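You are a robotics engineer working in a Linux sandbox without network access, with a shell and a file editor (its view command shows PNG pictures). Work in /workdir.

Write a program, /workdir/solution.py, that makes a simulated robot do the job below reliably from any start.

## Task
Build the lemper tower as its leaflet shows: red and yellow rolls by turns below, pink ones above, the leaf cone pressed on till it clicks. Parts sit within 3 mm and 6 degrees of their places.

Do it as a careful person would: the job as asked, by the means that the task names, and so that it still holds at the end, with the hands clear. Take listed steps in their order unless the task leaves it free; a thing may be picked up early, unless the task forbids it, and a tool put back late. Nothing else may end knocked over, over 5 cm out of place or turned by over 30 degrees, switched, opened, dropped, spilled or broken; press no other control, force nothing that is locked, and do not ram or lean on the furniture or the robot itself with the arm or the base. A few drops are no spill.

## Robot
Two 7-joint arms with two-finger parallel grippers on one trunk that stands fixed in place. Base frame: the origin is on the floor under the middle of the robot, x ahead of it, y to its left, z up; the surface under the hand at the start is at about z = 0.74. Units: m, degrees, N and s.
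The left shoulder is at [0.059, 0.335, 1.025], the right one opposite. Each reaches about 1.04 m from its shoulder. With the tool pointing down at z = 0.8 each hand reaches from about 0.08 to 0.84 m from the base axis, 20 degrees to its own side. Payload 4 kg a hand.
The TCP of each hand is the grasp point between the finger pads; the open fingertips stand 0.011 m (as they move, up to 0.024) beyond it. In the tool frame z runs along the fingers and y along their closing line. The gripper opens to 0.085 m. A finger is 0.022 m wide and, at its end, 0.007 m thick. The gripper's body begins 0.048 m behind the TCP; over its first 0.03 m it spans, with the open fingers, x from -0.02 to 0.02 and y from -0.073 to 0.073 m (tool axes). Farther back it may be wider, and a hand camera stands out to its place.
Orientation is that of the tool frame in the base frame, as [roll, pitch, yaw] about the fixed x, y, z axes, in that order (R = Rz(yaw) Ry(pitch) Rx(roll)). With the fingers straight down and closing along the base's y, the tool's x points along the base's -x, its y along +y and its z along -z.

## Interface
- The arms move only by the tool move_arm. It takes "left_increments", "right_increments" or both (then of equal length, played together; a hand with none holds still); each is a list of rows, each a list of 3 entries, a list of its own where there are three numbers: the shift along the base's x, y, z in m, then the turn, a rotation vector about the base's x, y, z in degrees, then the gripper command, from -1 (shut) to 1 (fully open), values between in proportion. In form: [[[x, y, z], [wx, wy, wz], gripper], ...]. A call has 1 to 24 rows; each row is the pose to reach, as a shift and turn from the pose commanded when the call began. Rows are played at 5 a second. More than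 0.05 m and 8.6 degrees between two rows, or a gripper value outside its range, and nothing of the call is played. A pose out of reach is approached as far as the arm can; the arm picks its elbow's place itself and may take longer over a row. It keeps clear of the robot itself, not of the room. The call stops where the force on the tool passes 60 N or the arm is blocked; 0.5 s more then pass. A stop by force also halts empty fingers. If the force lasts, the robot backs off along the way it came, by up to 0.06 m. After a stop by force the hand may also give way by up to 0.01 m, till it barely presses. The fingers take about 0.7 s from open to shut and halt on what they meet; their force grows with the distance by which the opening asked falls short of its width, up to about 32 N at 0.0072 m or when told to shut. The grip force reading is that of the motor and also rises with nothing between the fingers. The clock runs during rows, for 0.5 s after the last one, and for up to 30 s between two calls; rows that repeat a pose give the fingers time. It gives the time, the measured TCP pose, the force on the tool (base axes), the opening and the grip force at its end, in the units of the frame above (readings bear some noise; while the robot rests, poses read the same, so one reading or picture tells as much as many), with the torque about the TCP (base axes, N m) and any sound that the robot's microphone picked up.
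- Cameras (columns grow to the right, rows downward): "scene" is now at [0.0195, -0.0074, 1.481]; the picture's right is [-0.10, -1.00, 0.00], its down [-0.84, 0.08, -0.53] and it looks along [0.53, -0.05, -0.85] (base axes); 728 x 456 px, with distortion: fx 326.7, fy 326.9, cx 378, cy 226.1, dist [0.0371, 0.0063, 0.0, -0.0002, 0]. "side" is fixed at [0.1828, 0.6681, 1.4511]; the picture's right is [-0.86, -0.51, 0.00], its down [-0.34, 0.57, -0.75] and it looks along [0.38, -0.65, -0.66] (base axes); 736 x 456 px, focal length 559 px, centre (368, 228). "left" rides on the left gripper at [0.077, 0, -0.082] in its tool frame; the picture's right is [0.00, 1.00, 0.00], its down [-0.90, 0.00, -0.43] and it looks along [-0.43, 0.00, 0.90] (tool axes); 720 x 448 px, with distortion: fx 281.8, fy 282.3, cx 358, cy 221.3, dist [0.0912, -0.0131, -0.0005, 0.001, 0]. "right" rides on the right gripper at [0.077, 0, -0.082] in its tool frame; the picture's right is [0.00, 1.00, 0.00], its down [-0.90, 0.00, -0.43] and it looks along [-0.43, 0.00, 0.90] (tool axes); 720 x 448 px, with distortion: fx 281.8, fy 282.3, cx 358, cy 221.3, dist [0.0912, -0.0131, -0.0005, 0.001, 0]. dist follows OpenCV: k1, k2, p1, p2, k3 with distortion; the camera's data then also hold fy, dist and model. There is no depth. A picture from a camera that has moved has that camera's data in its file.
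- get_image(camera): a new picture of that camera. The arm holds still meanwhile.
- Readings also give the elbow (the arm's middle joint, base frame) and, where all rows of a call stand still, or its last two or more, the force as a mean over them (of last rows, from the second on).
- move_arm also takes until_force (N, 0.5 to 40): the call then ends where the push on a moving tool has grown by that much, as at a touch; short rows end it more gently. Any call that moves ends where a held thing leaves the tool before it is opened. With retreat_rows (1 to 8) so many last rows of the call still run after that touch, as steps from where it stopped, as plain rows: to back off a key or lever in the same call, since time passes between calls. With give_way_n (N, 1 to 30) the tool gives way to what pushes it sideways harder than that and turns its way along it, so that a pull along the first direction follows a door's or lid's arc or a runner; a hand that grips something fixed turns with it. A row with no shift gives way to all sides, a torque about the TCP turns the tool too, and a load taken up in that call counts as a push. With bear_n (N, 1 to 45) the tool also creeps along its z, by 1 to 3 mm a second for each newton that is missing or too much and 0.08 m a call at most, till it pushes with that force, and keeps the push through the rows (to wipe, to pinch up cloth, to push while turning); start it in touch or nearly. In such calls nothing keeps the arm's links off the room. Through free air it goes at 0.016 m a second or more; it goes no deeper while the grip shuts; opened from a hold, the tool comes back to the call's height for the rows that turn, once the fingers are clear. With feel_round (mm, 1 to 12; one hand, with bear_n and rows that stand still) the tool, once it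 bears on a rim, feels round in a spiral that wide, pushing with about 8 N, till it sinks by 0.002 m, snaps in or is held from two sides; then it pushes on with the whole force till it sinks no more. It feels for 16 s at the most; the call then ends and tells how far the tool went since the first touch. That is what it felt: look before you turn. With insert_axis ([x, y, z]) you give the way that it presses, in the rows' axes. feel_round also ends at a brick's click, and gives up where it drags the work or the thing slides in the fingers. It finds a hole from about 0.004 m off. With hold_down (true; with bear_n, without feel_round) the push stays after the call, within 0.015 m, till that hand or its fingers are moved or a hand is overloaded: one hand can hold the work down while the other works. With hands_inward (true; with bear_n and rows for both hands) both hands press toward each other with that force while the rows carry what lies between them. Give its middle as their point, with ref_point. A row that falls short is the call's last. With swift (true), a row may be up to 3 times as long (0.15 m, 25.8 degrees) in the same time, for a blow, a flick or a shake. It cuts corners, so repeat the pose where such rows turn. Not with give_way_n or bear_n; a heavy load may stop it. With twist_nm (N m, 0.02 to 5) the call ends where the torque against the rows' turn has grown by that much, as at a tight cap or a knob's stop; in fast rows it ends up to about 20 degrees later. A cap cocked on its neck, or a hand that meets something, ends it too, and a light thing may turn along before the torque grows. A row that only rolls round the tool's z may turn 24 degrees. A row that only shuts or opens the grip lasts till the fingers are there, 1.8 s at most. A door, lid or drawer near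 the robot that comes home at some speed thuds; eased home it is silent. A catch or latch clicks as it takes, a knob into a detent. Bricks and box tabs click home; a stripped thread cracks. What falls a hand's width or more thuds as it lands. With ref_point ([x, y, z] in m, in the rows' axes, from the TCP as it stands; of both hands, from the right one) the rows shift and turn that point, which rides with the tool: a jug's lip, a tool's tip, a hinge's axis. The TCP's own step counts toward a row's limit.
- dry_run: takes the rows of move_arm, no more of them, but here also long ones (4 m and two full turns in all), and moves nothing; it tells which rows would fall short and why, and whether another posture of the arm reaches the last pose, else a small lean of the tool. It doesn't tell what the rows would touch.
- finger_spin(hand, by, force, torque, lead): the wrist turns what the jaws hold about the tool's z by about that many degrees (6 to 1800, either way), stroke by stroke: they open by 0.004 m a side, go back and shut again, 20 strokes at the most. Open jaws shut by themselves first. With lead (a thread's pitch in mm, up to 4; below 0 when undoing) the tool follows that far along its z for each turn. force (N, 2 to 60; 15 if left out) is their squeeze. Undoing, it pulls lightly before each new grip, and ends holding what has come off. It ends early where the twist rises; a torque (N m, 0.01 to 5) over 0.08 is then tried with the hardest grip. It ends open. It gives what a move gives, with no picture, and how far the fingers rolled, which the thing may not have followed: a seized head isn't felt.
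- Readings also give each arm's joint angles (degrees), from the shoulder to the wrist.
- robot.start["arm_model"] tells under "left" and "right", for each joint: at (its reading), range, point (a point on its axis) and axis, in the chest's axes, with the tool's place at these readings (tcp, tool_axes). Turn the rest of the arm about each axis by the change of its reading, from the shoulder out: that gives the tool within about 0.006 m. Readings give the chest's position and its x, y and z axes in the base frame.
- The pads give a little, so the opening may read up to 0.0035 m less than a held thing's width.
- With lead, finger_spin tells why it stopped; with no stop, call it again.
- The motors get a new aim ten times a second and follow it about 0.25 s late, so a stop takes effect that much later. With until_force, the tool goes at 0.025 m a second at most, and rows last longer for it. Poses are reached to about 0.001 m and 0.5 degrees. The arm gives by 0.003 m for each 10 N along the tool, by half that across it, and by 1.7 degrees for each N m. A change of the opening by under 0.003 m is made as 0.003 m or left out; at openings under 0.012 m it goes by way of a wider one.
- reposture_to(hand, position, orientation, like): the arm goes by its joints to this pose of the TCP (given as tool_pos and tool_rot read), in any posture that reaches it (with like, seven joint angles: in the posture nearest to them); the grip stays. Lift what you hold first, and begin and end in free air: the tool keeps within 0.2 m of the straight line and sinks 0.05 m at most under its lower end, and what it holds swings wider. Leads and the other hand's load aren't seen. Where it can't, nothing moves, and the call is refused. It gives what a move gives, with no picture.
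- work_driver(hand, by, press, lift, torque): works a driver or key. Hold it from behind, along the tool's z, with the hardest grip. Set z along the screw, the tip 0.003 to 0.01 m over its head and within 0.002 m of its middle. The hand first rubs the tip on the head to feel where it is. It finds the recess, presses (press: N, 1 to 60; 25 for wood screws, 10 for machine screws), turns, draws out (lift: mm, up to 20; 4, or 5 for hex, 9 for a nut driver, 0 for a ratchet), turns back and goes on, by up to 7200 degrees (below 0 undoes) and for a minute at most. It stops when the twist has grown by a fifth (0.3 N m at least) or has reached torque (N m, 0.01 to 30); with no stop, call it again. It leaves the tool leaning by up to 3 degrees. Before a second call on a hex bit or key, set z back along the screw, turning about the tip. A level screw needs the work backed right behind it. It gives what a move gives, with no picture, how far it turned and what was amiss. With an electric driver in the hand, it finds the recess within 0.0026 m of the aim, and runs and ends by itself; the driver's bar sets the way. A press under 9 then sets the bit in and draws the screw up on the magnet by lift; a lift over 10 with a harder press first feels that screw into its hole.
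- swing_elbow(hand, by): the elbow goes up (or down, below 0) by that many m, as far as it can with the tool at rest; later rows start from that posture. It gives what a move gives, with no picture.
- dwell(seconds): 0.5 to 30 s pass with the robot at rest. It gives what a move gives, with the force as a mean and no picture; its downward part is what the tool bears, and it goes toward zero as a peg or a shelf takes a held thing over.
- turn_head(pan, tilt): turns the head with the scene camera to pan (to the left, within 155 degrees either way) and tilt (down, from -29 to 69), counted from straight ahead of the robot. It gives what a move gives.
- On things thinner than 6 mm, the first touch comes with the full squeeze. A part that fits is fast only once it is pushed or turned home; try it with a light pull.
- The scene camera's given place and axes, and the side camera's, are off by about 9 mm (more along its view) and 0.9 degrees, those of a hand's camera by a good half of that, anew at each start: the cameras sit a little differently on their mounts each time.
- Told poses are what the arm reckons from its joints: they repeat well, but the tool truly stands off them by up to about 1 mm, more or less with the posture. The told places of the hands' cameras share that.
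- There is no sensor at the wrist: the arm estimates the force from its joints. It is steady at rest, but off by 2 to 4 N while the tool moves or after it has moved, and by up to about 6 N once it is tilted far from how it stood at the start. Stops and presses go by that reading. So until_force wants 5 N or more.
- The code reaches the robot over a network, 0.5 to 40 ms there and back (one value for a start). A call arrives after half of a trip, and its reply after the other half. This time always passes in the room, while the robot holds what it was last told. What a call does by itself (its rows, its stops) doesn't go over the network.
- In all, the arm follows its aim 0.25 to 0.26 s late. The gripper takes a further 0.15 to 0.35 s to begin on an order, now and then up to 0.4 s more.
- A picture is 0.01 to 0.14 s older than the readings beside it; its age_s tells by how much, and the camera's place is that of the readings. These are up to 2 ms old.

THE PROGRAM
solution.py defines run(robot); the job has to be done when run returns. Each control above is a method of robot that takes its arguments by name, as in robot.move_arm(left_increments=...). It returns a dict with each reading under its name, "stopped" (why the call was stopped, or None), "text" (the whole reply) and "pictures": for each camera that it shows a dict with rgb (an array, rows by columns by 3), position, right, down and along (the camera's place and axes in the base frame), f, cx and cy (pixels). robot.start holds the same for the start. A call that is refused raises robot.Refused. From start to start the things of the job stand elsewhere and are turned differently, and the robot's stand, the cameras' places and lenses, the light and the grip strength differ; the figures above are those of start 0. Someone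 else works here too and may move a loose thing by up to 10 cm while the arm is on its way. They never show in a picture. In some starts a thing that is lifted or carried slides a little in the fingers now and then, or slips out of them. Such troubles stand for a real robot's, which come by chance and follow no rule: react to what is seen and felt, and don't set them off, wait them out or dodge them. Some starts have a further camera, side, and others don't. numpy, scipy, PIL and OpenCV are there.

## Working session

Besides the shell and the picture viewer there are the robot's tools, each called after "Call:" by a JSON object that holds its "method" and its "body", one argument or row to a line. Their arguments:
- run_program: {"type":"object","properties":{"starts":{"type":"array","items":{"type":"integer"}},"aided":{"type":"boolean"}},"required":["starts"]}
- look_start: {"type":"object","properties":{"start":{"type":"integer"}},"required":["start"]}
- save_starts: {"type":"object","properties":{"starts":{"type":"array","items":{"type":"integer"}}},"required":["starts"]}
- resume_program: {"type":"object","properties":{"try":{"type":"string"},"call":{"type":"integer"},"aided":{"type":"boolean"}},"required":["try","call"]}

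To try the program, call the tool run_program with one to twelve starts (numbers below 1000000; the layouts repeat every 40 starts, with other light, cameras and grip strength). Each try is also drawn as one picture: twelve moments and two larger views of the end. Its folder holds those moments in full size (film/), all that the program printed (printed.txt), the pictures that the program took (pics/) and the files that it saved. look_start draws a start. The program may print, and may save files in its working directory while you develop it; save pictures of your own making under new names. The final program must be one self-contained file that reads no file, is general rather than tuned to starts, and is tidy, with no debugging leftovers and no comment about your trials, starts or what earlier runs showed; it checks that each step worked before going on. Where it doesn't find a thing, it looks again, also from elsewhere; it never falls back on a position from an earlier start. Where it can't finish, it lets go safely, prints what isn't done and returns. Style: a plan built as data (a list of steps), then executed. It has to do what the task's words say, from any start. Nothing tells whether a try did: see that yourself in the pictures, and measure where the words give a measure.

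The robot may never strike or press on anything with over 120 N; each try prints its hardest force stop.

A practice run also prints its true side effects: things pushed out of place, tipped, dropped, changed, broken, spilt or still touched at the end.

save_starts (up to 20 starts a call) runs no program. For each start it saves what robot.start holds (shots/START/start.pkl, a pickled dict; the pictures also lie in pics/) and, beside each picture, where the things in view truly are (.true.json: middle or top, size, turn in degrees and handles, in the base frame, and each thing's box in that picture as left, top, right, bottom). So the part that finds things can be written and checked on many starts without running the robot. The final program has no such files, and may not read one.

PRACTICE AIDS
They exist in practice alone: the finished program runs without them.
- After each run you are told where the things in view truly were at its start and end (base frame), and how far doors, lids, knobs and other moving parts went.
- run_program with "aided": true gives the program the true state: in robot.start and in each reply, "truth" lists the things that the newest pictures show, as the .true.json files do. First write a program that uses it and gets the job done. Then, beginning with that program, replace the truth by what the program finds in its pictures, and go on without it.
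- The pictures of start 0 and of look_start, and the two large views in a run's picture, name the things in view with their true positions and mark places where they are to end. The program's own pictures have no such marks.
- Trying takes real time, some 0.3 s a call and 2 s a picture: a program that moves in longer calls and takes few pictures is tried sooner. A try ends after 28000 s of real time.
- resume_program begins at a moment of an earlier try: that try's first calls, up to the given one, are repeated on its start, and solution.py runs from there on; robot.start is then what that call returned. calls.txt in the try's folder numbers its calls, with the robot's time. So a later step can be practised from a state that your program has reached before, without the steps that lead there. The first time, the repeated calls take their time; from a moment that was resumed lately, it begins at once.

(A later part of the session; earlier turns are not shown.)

```bash
cd /workdir && sed -n 290,980p solution.py
```

```text
def edges(points, along, outward, inner, outer=ANY, keep=slice(None)):
    """Samples of a visible edge, with the colours on its inner and its outer side."""
    count = len(points)
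    return Edges(points[keep], *(np.broadcast_to(v, (count, 3))[keep] for v in (along, outward)),
                 *(np.broadcast_to(c, count)[keep] for c in (inner, outer)))


def joined(parts):
    return type(parts[0])(*(np.concatenate(column) for column in zip(*parts)))


def facing(eye, points, normals):
    return (unit(eye - points) * normals).sum(-1)


def bore_edges(eye, radius, z, side):
    """The dark mouth of a bore in an end face that looks along side * Z."""
    out = spokes(20)
    points = out * radius + z * Z
    return edges(points, np.cross(Z, out), out, DARK, keep=facing(eye, points, side * Z) > 0.4)


def lathe(profile, step):
    """Evenly spread points and normals on a solid of revolution; profile lists (radius, z)."""
    points, normals = [], []
    for (r0, z0), (r1, z1) in zip(profile, profile[1:]):
        length = np.hypot(r1 - r0, z1 - z0)
        rings = max(1, round(length / step))
        for t in (np.arange(rings) + 0.5) / rings:
            radius = r0 + t * (r1 - r0)
            out = spokes(max(3, round(2 * np.pi * radius * length / rings / step ** 2)))
            points.append(out * radius + (z0 + t * (z1 - z0)) * Z)
            normals.append((out * (z1 - z0) - (r1 - r0) * Z) / length)
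    return np.concatenate(points), np.concatenate(normals)


def grip_on(point, frame, lean, bite, width, cost=0.0, play=0.007):
    """The jaws close along the frame's y; their tips reach bite past the point, leaning from its z."""
    tool = pose(point) @ frame @ turn(Y, lean) @ DOWN @ pose((bite - finger_reach(width)) * Z)
    return Grip(tool, width, width + 2 * play, cost)


class Convex:
    """A convex part: corners span it, paint() colours it, marks() are the edges drawn on it.

    rests are the ways it may lie, twins the turns that leave it looking the same. It is sought
    where its cue colour shows on one of its levels. screens are boxes that stand for what it hides.
    """
    step, size, blob, scan, period, post = 0.004, 0.04, 0.008, (0.018, 0.003, 15), 180, (0, 0)
    soft, round, steady, sure, leeway, sway = False, True, 2, 0.40, 5.0, 2.5

    @property
    def solid(self):
        return self.skin.points

    def pressed(self, axis, opening):
        """The shape that it has between jaws that close along this axis."""
        return self

    def square(self, place):
        """The same pose, spun so that the shape's grips suit the way it lies."""
        if not 20 < tilt(place) < 160:
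            return place
        return place @ turn(Z, wrap(heading(place[2, :3]), 180))

    def outline(self, eye):
        ahead = unit(self.corners.mean(0) - eye)
        across = np.linalg.svd(ahead[None])[2][1:]
        rays = self.corners - eye
        flat = rays @ across.T / (rays @ ahead)[:, None]
        loop = self.corners[cv2.convexHull(flat.astype(np.float32), returnPoints=False)[:, 0]]
        steps = np.roll(loop, -1, 0) - loop
        lengths = np.linalg.norm(steps - np.outer(steps @ ahead, ahead), axis=1)
        run = np.r_[0, np.cumsum(lengths)]
        at = np.arange(0.001, run[-1], 0.0025)
        k = np.searchsorted(run, at) - 1
        points = loop[k] + steps[k] * ((at - run[k]) / lengths[k])[:, None]
        outward = unit(np.cross(steps[k], points - eye))
        outward *= np.sign(((points - self.corners.mean(0)) * outward).sum(1))[:, None]
        return edges(points, unit(steps[k]), outward, self.paint(points))

    def edges(self, eye):
        return joined([self.outline(eye), *self.marks(eye)])

    def visible(self, eye):
        """How much of its area each point of the skin shows to the eye."""
        return np.maximum(facing(eye, self.skin.points, self.skin.normals) - 0.15, 0)


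class Roll(Convex):
    """A soft roll lies along its y; the diamond on its band looks along its z."""
    count, levels, taper = 3, (0.030,), 0.915
    soft, round, steady, sure, sway = True, False, 4, 0.5, 1.0
    core = np.array([0.038, 0.060, 0.034])

    def __init__(self, colour, squash=np.ones(3)):
        self.name, self.cue = f"{COLOURS[colour]} roll", colour
        self.half = np.array([0.0201, 0.0298, 0.0175]) * squash
        self.band, self.diamond = 0.017 * squash[1], np.array([0.0117, 0.0084]) * squash[:2]
        ring, _ = self.section(40)
        rings = ((self.band, 1), (self.half[1], self.taper))
        self.corners = np.concatenate([ring * scale + side * y * Y for y, scale in rings for side in (1, -1)])
        ring, normals = self.section(32)
        points = [ring * (1 if abs(y) < self.band else 0.95) + y * Y for y in np.arange(-0.028, 0.029, self.step)]
        normals = [normals] * len(points)
        cap = np.array(list(product(np.arange(-0.014, 0.015, self.step), [0], np.arange(-0.012, 0.013, self.step))))
        for side in (1, -1):
            points.append(cap + side * self.half[1] * Y)
            normals.append(np.tile(side * Y, (len(cap), 1)))
        points = np.concatenate(points)
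        self.skin = Skin(points, np.concatenate(normals), self.paint(points))
        self.screens = np.array([(-self.half * s, self.half * s) for s in ((1, 1, 0.7), (0.7, 1, 1))])
        normals = np.repeat([Z, X, -Z, -X], 5, 0)
        points = normals * self.half + np.outer(np.tile((-0.0115, -0.003, 0, 0.003, 0.0115), 4), Y)
        self.band_spots = points, normals
        self.rests = [*(turn(Y, a) for a in (0, 90, 180, 270)), turn(X, 90)]
        self.twins = [np.eye(4), turn(Z, 180)]
        frames = ((turn(Z, 90), 0.0), (np.eye(4), 1.5), (turn(X, 90), 0.5))
        self.grips = [grip_on((0, 0, 0), frame, lean, bite, width, cost + extra, play)
                      for (frame, cost), width in zip(frames, self.core) for lean in range(0, 360, 15)
                      for bite, extra, play in ((0.007, 0, 0.007), (0.002, 1, 0.005))]

    def square(self, place):
        return place

    @cached_property
    def dented(self):
        return [Roll(self.cue, np.array([share, 1, 1])) for share in (0.96, 0.92, 0.88)]

    def pressed(self, axis, opening):
        closing = np.abs(axis) > 0.8
        return Roll(self.cue, np.where(closing, np.minimum(opening / self.core, 1), 1))

    def section(self, count):
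        """Evenly spaced points round the band, with their normals."""
        out = spokes(360)[:, [0, 2, 1]]
        out /= ((np.abs(out) ** 3).sum(1) ** (1 / 3))[:, None]
        run = np.cumsum(np.linalg.norm((np.roll(out, -1, 0) - out) * self.half, axis=1))
        out = out[np.searchsorted(run, (np.arange(count) + 0.5) / count * run[-1])]
        return out * self.half, unit(out * np.abs(out) / self.half)

    def paint(self, points):
        x, y, z = points.T
        diamond = (np.abs(x) / self.diamond[0] + np.abs(y) / self.diamond[1] < 1) & (z > 0)
        leaf = (np.abs(y) > self.band) | ((np.abs(x) < 0.005) & (z < 0))
        return np.where(leaf, GREEN, np.where(diamond, WHITE, self.cue))

    def marks(self, eye):
        ring, normals = self.section(48)
        for side in (1, -1):
            points = ring + side * self.band * Y
            yield edges(points, np.cross(Y, normals), side * Y, self.cue, GREEN, facing(eye, points, normals) > 0.3)
        t = np.linspace(0.2, 0.8, 4)[:, None]
        for sx, sy in product((1, -1), repeat=2):
            a, b = sx * self.diamond[0] * X, sy * self.diamond[1] * Y
            points = a + t * (b - a)
            points[:, 2] = self.half[2] * (1 - np.abs(points[:, 0] / self.half[0]) ** 3) ** (1 / 3)
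            yield edges(points, unit(b - a), unit(a + b), WHITE, self.cue, facing(eye, points, Z) > 0.35)


class Spacer(Convex):
    """A tube along its z, about its middle."""
    name, count, cue, levels, step = "spacer", 1, BAMBOO, (0.018, 0.057), 0.003
    radius, length, bore = 0.0126, 0.058, 0.00645

    def __init__(self):
        r, h = self.radius, self.length / 2
        self.corners = np.concatenate([spokes(36) * r + z * Z for z in (-h, h)])
        points, normals = lathe([(0, -h), (r, -h), (r, h), (0, h)], self.step)
        self.skin = Skin(points, normals, self.paint(points))
        self.screens = np.array([((-0.011, -0.011, -h), (0.011, 0.011, h))])
        self.rests = [np.eye(4), turn(Y, 90)]
        self.twins = [turn(Z, a) @ turn(Y, b) for a in range(0, 360, 30) for b in (0, 180)]
        self.grips = [grip_on(z * Z, np.eye(4), side * lean, bite, 2 * r, cost)
                      for side in (1, -1) for lean in (0, 30, 40, 50, 60, 75, 90)
                      for z, bite, cost in ((0.014, 0.010, 0), (0.012, 0.003, 0.7), (0.0, 0.007, 0.3))]

    def paint(self, points):
        return np.where(np.hypot(points[:, 0], points[:, 1]) < self.bore, DARK, BAMBOO)

    def marks(self, eye):
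        out = spokes(32)
        for side in (1, -1):
            z = side * self.length / 2
            points = out * self.radius + z * Z
            yield bore_edges(eye, self.bore, z, side)
            yield edges(points, np.cross(Z, out), out, BAMBOO,
                        keep=(facing(eye, points, side * Z) > 0.3) & (facing(eye, points, out) > 0.1))


class Cone(Convex):
    """The leaf cone stands on its gold collar, its tip along its z."""
    name, count, cue, levels, size, period = "cone", 1, GREEN, (0.024,), 0.08, 360
    radius, collar, leaf, length, bore = 0.0194, 0.0183, 0.0202, 0.075, 0.0063

    def __init__(self):
        profile = [(self.radius, 0), (self.leaf, self.collar), (0.0005, self.length)]
        self.corners = np.concatenate([spokes(48) * r + z * Z for r, z in profile])
        points, normals = lathe([(0, 0), *profile], self.step)
        self.skin = Skin(points, normals, self.paint(points))
        self.screens = np.array([((-r, -r, 0), (r, r, z)) for r, z in ((0.017, 0.027), (0.009, 0.05), (0.003, 0.07))])
        self.rests = [np.eye(4), turn(Y, 108), turn(Y, 90)]
        self.twins = [turn(Z, a) for a in range(0, 360, 30)]
        self.grips = [grip_on(z * Z, np.eye(4), side * lean, bite, 2 * self.leaf, cost)
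                      for side in (1, -1) for lean in (35, 45, 55, 65, 75, 90, 105, 120)
                      for z, bite, cost in ((0.013, 0.010, 0), (0.014, 0.004, 0.7))]

    def paint(self, points):
        gold = np.where(np.hypot(points[:, 0], points[:, 1]) < self.bore, DARK, YELLOW)
        return np.where(points[:, 2] < self.collar - 1e-5, gold, GREEN)

    def marks(self, eye):
        out = spokes(48)
        points = out * self.leaf + self.collar * Z
        yield edges(points, np.cross(Z, out), -Z, GREEN, YELLOW, facing(eye, points, out) > 0.3)
        yield bore_edges(eye, self.bore, 0, -1)


class Tray:
    """A round tray with fenced pockets about a post. Its first pocket lies along its x."""
    count, cue, levels, step, blob, scan = 1, BAMBOO, (0.013,), 0.004, 0.045, (0.036, 0.003, 3)
    soft, round, steady, sure, leeway, sway = False, False, 1, 0.5, 2.5, 8.0
    wall, half_width, half_length = 0.0032, 0.02265, 0.03355

    def __init__(self):
        x0, x1, y = self.reach - self.half_length, self.reach + self.half_length, self.half_width
        long, short = np.arange(x0 + 0.005, x1 - 0.005, self.step), np.arange(-0.016, 0.0161, self.step)
        walls = [(np.outer(long, X) + side * y * Y, Y) for side in (1, -1)]
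        walls += [(np.outer(short, Y) + x * X, X) for x in (x0, x1)]
        r, top = self.post
        self.period, self.size = 360 / self.pockets, max(self.radius, top)
        self.twins = [turn(Z, k * self.period) for k in range(self.pockets)]
        self.lines = np.concatenate([apply(t, line) for t in self.twins for line, _ in walls])
        self.across = np.concatenate([np.tile(apply(t, a), (len(line), 1)) for t in self.twins for line, a in walls])
        disc = [np.array([a, b, 0]) * self.radius for a, b in ((0.92, 0.38), (0.7, 0.7), (0.38, 0.92))]
        self.screens = np.array([((-r, -r, 0), (r, r, top))] + [(-c, c + (self.floor - 0.002) * Z) for c in disc])
        self.corners = np.concatenate([spokes(48) * self.radius + z * Z for z in (0, self.rim)])
        self.rests = [np.eye(4)]
        beside = np.concatenate([self.lines + side * 0.009 * self.across for side in (1, -1)])
        beside = beside[np.abs(np.linalg.norm(beside, axis=1) - self.radius / 2 - 0.005) < self.radius / 2 - 0.015]
        points = np.r_[self.lines + (self.floor + self.fence) / 2 * Z, beside[::2] + self.floor * Z]
        colours = np.where(np.arange(len(points)) < len(self.lines), GREEN, BAMBOO)
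        self.skin = Skin(points, np.tile(Z, (len(points), 1)), colours)
        profile = [(self.radius, 0), (self.radius, self.rim), (self.radius - 0.006, self.rim),
                   (self.radius - 0.006, self.floor), (r, self.floor), (r, top), (0, top)]
        self.solid = np.r_[lathe(profile, 0.005)[0], self.lines + self.fence * Z]

    def pressed(self, axis, opening):
        return self

    def square(self, place):
        return place

    def visible(self, eye):
        return ~behind_boxes(eye, self.skin.points, self.screens[:1]) * 1.0

    def edges(self, eye):
        parts = []
        for side in (1, -1):
            outward = side * self.across
            points = self.lines + outward * self.wall / 2
            points[:, 2] = np.where(facing(eye, points, outward) > 0, self.floor, self.fence)
            rays = eye - points
            at_rim = points + rays * ((self.rim - points[:, 2]) / rays[:, 2])[:, None]
            clear = np.hypot(*(at_rim + 0.002 * outward)[:, :2].T) < self.radius - 0.006
            parts.append(edges(points, np.cross(Z, outward), outward, GREEN,
                               keep=clear & ~behind_boxes(eye, points, self.screens[:1])))
        return joined(parts)

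    def seat(self, k):
        """The pose of a roll in pocket k."""
        return turn(Z, k * self.period) @ pose((self.seat_reach, 0, self.floor + Roll.core[2] / 2)) @ turn(Z, 90)


class Base(Tray):
    name, pockets, radius, rim, floor, fence = "base", 6, 0.1175, 0.021, 0.0128, 0.018
    reach, seat_reach, post = 0.0734, 0.0728, (0.006, 0.134)


class Tier(Tray):
    name, pockets, radius, rim, floor, fence = "upper tier", 3, 0.090, 0.016, 0.008, 0.0138
    reach, seat_reach, post = 0.0488, 0.0486, (0.0125, 0.048)

    def __init__(self):
        super().__init__()
        self.grips = [grip_on(0.034 * Z, turn(Z, yaw), lean, bite, 2 * self.post[0], cost)
                      for yaw in range(0, 120, 20) for lean, bite, cost in
                      ((0, 0.014, 0), (20, 0.012, 0.5), (-20, 0.012, 0.5), (35, 0.009, 1), (-35, 0.009, 1))]


# ----------------------------------------------------------------------------- fitting shapes

@dataclass(eq=False)
class Thing:
    """A part that has been found, and the tray that it sits on."""
    shape: object
    pose: np.ndarray
    on: object = None

    @property
    def middle(self):
        return apply(self.pose, self.shape.corners.mean(0))
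< truncated lines 304-407 >
...), view.eye))
    seen = view.sees(apply(place, shape.skin.points[weights > 0]), others)
    share = (weights[weights > 0] * seen).sum() / weights.sum()
    return share, view.focal[0] / np.linalg.norm(view.eye - place[:3, 3]) / 1000


def best_views(shape, place, views, others, count):
    """Up to so many views that show the shape well and from different sides, and their joint worth."""
    worth = np.array([share ** 2 * scale * (share > 0.3 and scale > 0.45)
                      for share, scale in (showing(shape, place, view, others) for view in views)])
    rays = unit(np.array([view.eye for view in views]) - place[:3, 3])
    chosen, left = [], worth.copy()
    while len(chosen) < count and left.max() > 0:
        chosen.append(int(np.argmax(left)))
        left *= 0.4 + 0.6 * ramp(np.linalg.norm(rays - rays[chosen[-1]], axis=1), 0.1, 0.6)
        left[chosen] = 0
    return [views[k] for k in chosen], worth[chosen].sum()


def agreement(shape, place, views, others, shifts=np.zeros((1, 3))):
    """How well the views' colours match the shape's at this place, for each of the shifts."""
    hits, area = np.zeros((len(shifts), len(COLOURS))), np.full(len(COLOURS), 1e-9)
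    for view in views:
        weights = shape.visible(apply(inverse(place), view.eye))
        keep = np.flatnonzero(weights)
        keep = keep[view.sees(apply(place, shape.skin.points[keep]), others)]
        points, colours = apply(place, shape.skin.points[keep]), shape.skin.colours[keep]
        moves = view.project(place[:3, 3] + shifts) - view.project(place[:3, 3])
        shares = np.eye(len(COLOURS))[colours] * weights[keep, None] / np.linalg.norm(view.eye - place[:3, 3])
        hits += view.colour(view.project(points) + moves[:, None], colours) @ shares
        area += shares.sum(0)
    return (hits / np.sqrt(area)).sum(1) / np.sqrt(area).sum()


def refine(shape, guess, views, others, give=LOOSE):
    """The fitted pose and its merit, from 0 to 1. A soft thing is also tried narrower, as a grip may leave it."""
    best = (guess, -1.0)
    for form in [shape, *shape.dented] if shape.soft else [shape]:
        place, share = fit([Thing(form, guess)], views, give, others=others)
        merit = float(np.sqrt(share) * agreement(form, place, views, others)[0])
        if merit < best[1] + 0.01:
            break
        best = (shape.square(place), merit)
        if not 0.28 < merit < 0.74:
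            break
    return best


def band_match(roll, place, views, others):
    """How well the views show the band as broken by the diamond on top and by the gap below, from 0 to 1."""
    points, normals = roll.band_spots
    misses, total = 0.0, 1e-6
    for view in views:
        weights = np.maximum(facing(apply(inverse(place), view.eye), points, normals) - 0.2, 0)
        weights = weights * view.sees(apply(place, points), others)
        pixels = view.project(apply(place, points))
        strongest = np.max([view.colour(pixels, colour) for colour in (roll.cue, WHITE, GREEN)], 0)
        misses += weights @ (strongest - view.colour(pixels, roll.paint(points)))
        total += weights.sum()
    return 1 - misses / total


def recognise(shape, guess, views, others, give=LOOSE):
    """Like refine, but also tries the other sides that a roll may have up."""
    if not isinstance(shape, Roll):
        return refine(shape, guess, views, others, give)
    fits = [refine(shape, guess @ flip, views, others, give) for flip in shape.rests[:4]]
    scores = [merit ** 0.5 * band_match(shape, place, views, others) ** 2 for place, merit in fits]
    return fits[np.argmax(np.multiply(scores, (1.08, 1, 1, 1)))]


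def in_hand(shape, inside, view):
    """A held thing's pose in the tool frame, or None. It was last at inside, but may have slid or turned.

    A round thing shows little of its lean from there, so it takes more to believe that it has moved.
    """
    shape, fits = shape.pressed(inside[1, :3], view.opening), []
    swings = (0, -15, 15) if shape.soft else (0,)
    spins = (0, -6, 6) if isinstance(shape, Tray) else (0,)
    for x, z, degrees, spin in product(np.multiply((0, -1, 1, -2, 2), 0.007), np.arange(4) * 0.007, swings, spins):
        guess = Thing(shape, view.tool @ pose(x * X + z * Z) @ turn(Y, degrees) @ inside @ turn(Z, spin))
        give = (0.005, 0.001, 0.004, 0.7, 8 if degrees else shape.sway, 1.5)
        place, share = fit([guess], [view], give, view.tool, reaches=(10, 7, 5, 3, 2, 1.5))
        odds = 1 if not fits else 0.6 if shape.round else 0.75 if degrees else 0.9
        fits.append((odds * share * agreement(shape, place, [view], [])[0] ** 0.5, share, inverse(view.tool) @ place))
        if max(share for _, share, _ in fits[:len(spins)]) > 0.6:
            break
    _, share, place = max(fits, key=lambda f: f[0])
    return place if share > (0.25 if shape.round else 0.35) else None


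def lying(shape, rest, point):
    """The pose in which the shape lies in this rest with its cue over the point."""
    corners = apply(rest, shape.corners)
    cue = apply(rest, shape.skin.points[shape.skin.colours == shape.cue].mean(0))
    return shifted(rest, (*(point[:2] - cue[:2]), point[2] - corners[:, 2].min()))


def scan(shape, rest, point, views, others):
    """The best of the poses in one rest, turned and shifted about the point."""
    span, step, degrees = shape.scan
    shifts = square_grid(span, step)
    upright = rest[2, 2] > 0.99 and shape.round
    best = (-1, None)
    for yaw in [0] if upright else np.arange(0, shape.period, degrees):
        place = lying(shape, turn(Z, yaw) @ rest, point)
        scores = agreement(shape, place, views, others, shifts)
        best = max(best, (scores.max(), shifted(place, shifts[np.argmax(scores)])), key=lambda b: b[0])
    return best


def samples(views, points, colours, others=()):
    """For each view, how much the points look like each colour; nan where it shows the hand or a thing."""
    layers = np.full((len(colours), len(views), len(points)), np.nan, np.float32)
    for k, view in enumerate(views):
        seen = np.flatnonzero(np.linalg.norm(points - view.eye, axis=1) < 0.7)
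        seen = seen[view.sees(points[seen])]
        column, row = np.rint(view.project(points[seen])).astype(int).T
        free = ~view.cover(others)[row, column]
        layers[:, k, seen[free]] = view.maps[row[free], column[free]][:, colours].T / 255
    return layers


def top_view(views, level, colours, others=()):
    points = (GRID + np.multiply.outer(level, Z)).reshape(-1, 3)
    return samples(views, points, colours, others).reshape(len(colours), -1, *GRID.shape[:2])


def average(layers):
    return np.nansum(layers, 0) / (np.isfinite(layers).sum(0) + 0.3)


def grown(mask, margin):
    """The cells within the margin of the mask."""
    return ndimage.distance_transform_edt(~mask) * CELL <= margin if mask.any() else mask


def footprints(things, margin):
    """The grid's cells that lie under the things, or within the margin of them."""
    covered = np.zeros(GRID.shape[:2], np.uint8)
    for thing in things:
        cells = (apply(thing.pose, thing.shape.corners)[:, :2] - GRID[0, 0, :2]) / CELL
        cv2.fillConvexPoly(covered, cv2.convexHull(np.rint(cells[:, ::-1] * 16).astype(np.int32)), 1, shift=4)
    return grown(covered > 0, margin)


def seeds(shape, views, others, floor):
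    """A map of where the shape's cue shows over the floor, apart from the things that are known."""
    others = [thing for thing in others if shape.cue == BAMBOO or not isinstance(thing.shape, Tray)]
    hints, area = np.zeros(floor.shape), np.isfinite(floor) & ~footprints(others, 0.005)
    for level in shape.levels:
        cue = average(ramp(top_view(views, np.nan_to_num(floor) + level, [shape.cue], others)[0], 0.55, 0.95))
        hints = np.maximum(hints, ndimage.gaussian_filter(cue * area, shape.blob / CELL) * area)
    return hints


def identify(shape, point, views, others):
    """The pose and merit of the best match of the shape near a point that it may lie on."""
    middle = lying(shape, shape.rests[0], point)
    views, worth = best_views(shape, middle, views, others, 5)
    if not views:
        return middle, 0.0
    found = sorted((scan(shape, rest, point, views[:3], others) for rest in shape.rests), key=lambda f: -f[0])
    fits = [refine(shape, place, views, others) for score, place in found if score > max(0.35, 0.7 * found[0][0])]
    place, merit = max(fits, key=lambda f: f[1], default=(middle, 0.0))
    if merit > 0.8 * LIKELY:
        place, merit = recognise(shape, place, views, others)
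    return place, merit * min(1, np.sqrt(worth * shape.size / 0.045))


def search(shape, views, others, wanted, floor):
    """Up to so many new things of this shape; floor tells the height at which each cell may bear one."""
    hints, found = seeds(shape, views, others, floor), []
    for _ in range(wanted + 7):
        cell = np.unravel_index(np.argmax(hints), hints.shape)
        if hints[cell] < 0.06 or sum(merit > SURE for merit, _ in found) == wanted:
            break
        known = [*others, *(thing for _, thing in found)]
        place, merit = identify(shape, GRID[cell] + floor[cell] * Z, views, known)
        thing = Thing(shape, place)
        hints[np.linalg.norm(GRID - GRID[cell], axis=-1) < 2.5 * shape.blob] = 0
        if merit > LIKELY and all(np.linalg.norm(thing.middle - other.middle) > 0.025 for other in known):
            found.append((merit, thing))
            hints[footprints([thing], 0.012)] = 0
    return [thing for _, thing in sorted(found, key=lambda f: -f[0])[:wanted]]


# ----------------------------------------------------------------------------------- terrain

def largest(mask):
    labels, count = ndimage.label(mask)
    return labels == 1 + np.argmax(np.bincount(labels.ravel(), minlength=2)[1:]) if count else mask


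def board_cells(evidence):
    """The cells of the board: where its rectangle covers the most evidence."""
    size = max(evidence.shape)
    best = (-np.inf, None)
    for degrees in np.arange(-90, 90, 0.5):
        matrix = cv2.getRotationMatrix2D((evidence.shape[1] / 2, evidence.shape[0] / 2), degrees, 1)
        matrix[1, 2] += (size - evidence.shape[0]) / 2
        sums = cv2.blur(cv2.warpAffine(evidence, matrix, (size, size)), tuple(round(s / CELL) | 1 for s in BOARD_SIZE[::-1]))
        _, score, _, at = cv2.minMaxLoc(sums)
        best = max(best, (score, matrix - np.c_[np.zeros((2, 2)), at]), key=lambda b: b[0])
    rows, columns = np.indices(evidence.shape)
    offsets = np.stack([columns, rows, np.ones_like(rows)], -1) @ best[1].T * CELL
    return (np.abs(offsets) < np.array(BOARD_SIZE[::-1]) / 2).all(-1)


def cells_at(points):
    cells = np.rint((points[..., :2] - GRID[0, 0, :2]) / CELL).astype(int)
    return tuple(np.moveaxis(np.clip(cells, 0, np.array(GRID.shape[:2]) - 1), -1, 0))


class Terrain:
    """What is not a part: the table, the board, the leaflet and other clutter, as heights on the grid."""
    tall, leaflet_slope = 0.28, 3.0

    def __init__(self, views):
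        table, white = top_view(views, TABLE_Z, [TABLE, WHITE])
        self.unseen = ~ndimage.binary_closing(np.isfinite(table).any(0), iterations=2)
        bare = ndimage.binary_opening((table > 0.7).any(0))
        outline = np.zeros(bare.shape, np.uint8)
        cv2.fillConvexPoly(outline, cv2.convexHull(np.argwhere(largest(bare))[:, ::-1].astype(np.int32)), 1)
        self.table = outline > 0
        wood, table = top_view(views, BOARD_Z, [WOOD, TABLE])
        self.board = board_cells(((average(wood) - average(table)) * self.table).astype(np.float32))
        self.support = np.where(self.board, BOARD_Z, TABLE_Z)
        foreign = ndimage.binary_opening(self.table & ~bare & ~self.board & ~self.unseen, iterations=2)
        front = largest(foreign & (average(white) > 0.3))
        self.leaflet = np.maximum.accumulate(ndimage.binary_closing(front, iterations=4))
        self.area = grown(self.table, 0.02) & ~self.leaflet
        self.lay_out(np.zeros(bare.shape))

    def lay_out(self, clutter):
        """Sets the heights. The leaflet leans back from its foot."""
        leaflet = np.minimum(np.cumsum(self.leaflet, 0) * CELL * self.leaflet_slope, self.tall)
        self.taken = self.leaflet | (clutter > 0)
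        self.heights = ndimage.maximum_filter(
            np.maximum(self.support, TABLE_Z + np.where(self.leaflet, leaflet, clutter)), 3)

    def rested(self, shape, place):
        """The pose, lifted where it would sink into the table or the board."""
        corners = apply(place, shape.corners)
        support = ndimage.minimum_filter(self.support, 5)[cells_at(corners)]
        return shifted(place, max(0, (support - corners[:, 2]).max() - 0.0005) * Z)

    def ground(self, views, points, things):
        """Through which points some view sees the table or the board, and which points any view sees."""
        table, wood = samples(views, points, [TABLE, WOOD], things)
        board = grown(self.board, CELL)
        for layer, view in zip(wood, views):
            rays = points - view.eye
            layer *= board[cells_at(view.eye + rays * ((BOARD_Z - view.eye[2]) / np.minimum(rays[:, 2:], -1e-3)))]
        return (table + wood > 0.7).any(0), np.isfinite(table).any(0)

    def measure(self, views, things):
        """Gives the clutter, which is all that the things do not account for, the heights it may have."""
        inner = ~grown(~self.table, 0.01) & ~footprints(things, 0.003) & ~self.leaflet
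        free, seen = self.ground(views, GRID[inner] + self.support[inner][:, None] * Z, things)
        clutter = np.zeros_like(inner)
        clutter[inner] = seen & ~free
        clutter = ndimage.binary_opening(clutter, np.ones((3, 3)))
        levels = np.r_[0.004:0.06:0.006, 0.06:self.tall:0.02]
        points = (GRID[clutter][:, None] + (TABLE_Z + levels)[:, None] * Z).reshape(-1, 3)
        free = self.ground(views, points, things)[0].reshape(-1, len(levels))
        heights = np.zeros(inner.shape)
        heights[clutter] = np.where(free.any(1), levels[free.argmax(1)], self.tall)
        self.flatten_sieve(heights, average(top_view(views, TABLE_Z, [WOOD, YELLOW], things).sum(0)))
        self.lay_out(np.where(self.unseen, self.tall, heights))

    @staticmethod
    def flatten_sieve(heights, golden):
        """A small round golden patch is the sieve disc, which is flat but for its knob."""
        labels, count = ndimage.label(heights > 0)
        for patch in (labels == k + 1 for k in range(count)):
            middle, radius = cv2.minEnclosingCircle(GRID[patch][:, :2].astype(np.float32) * 1000)
            if 30 < radius < 55 and golden[patch].mean() > 0.3:
                knob = np.linalg.norm(GRID[patch][:, :2] * 1000 - middle, axis=1) < 10
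                heights[patch] = np.where(knob, 0.021, 0.004)


# -------------------------------------------------------------------------------------- arms

LENS = np.array([0.077, 0, -0.082])
```

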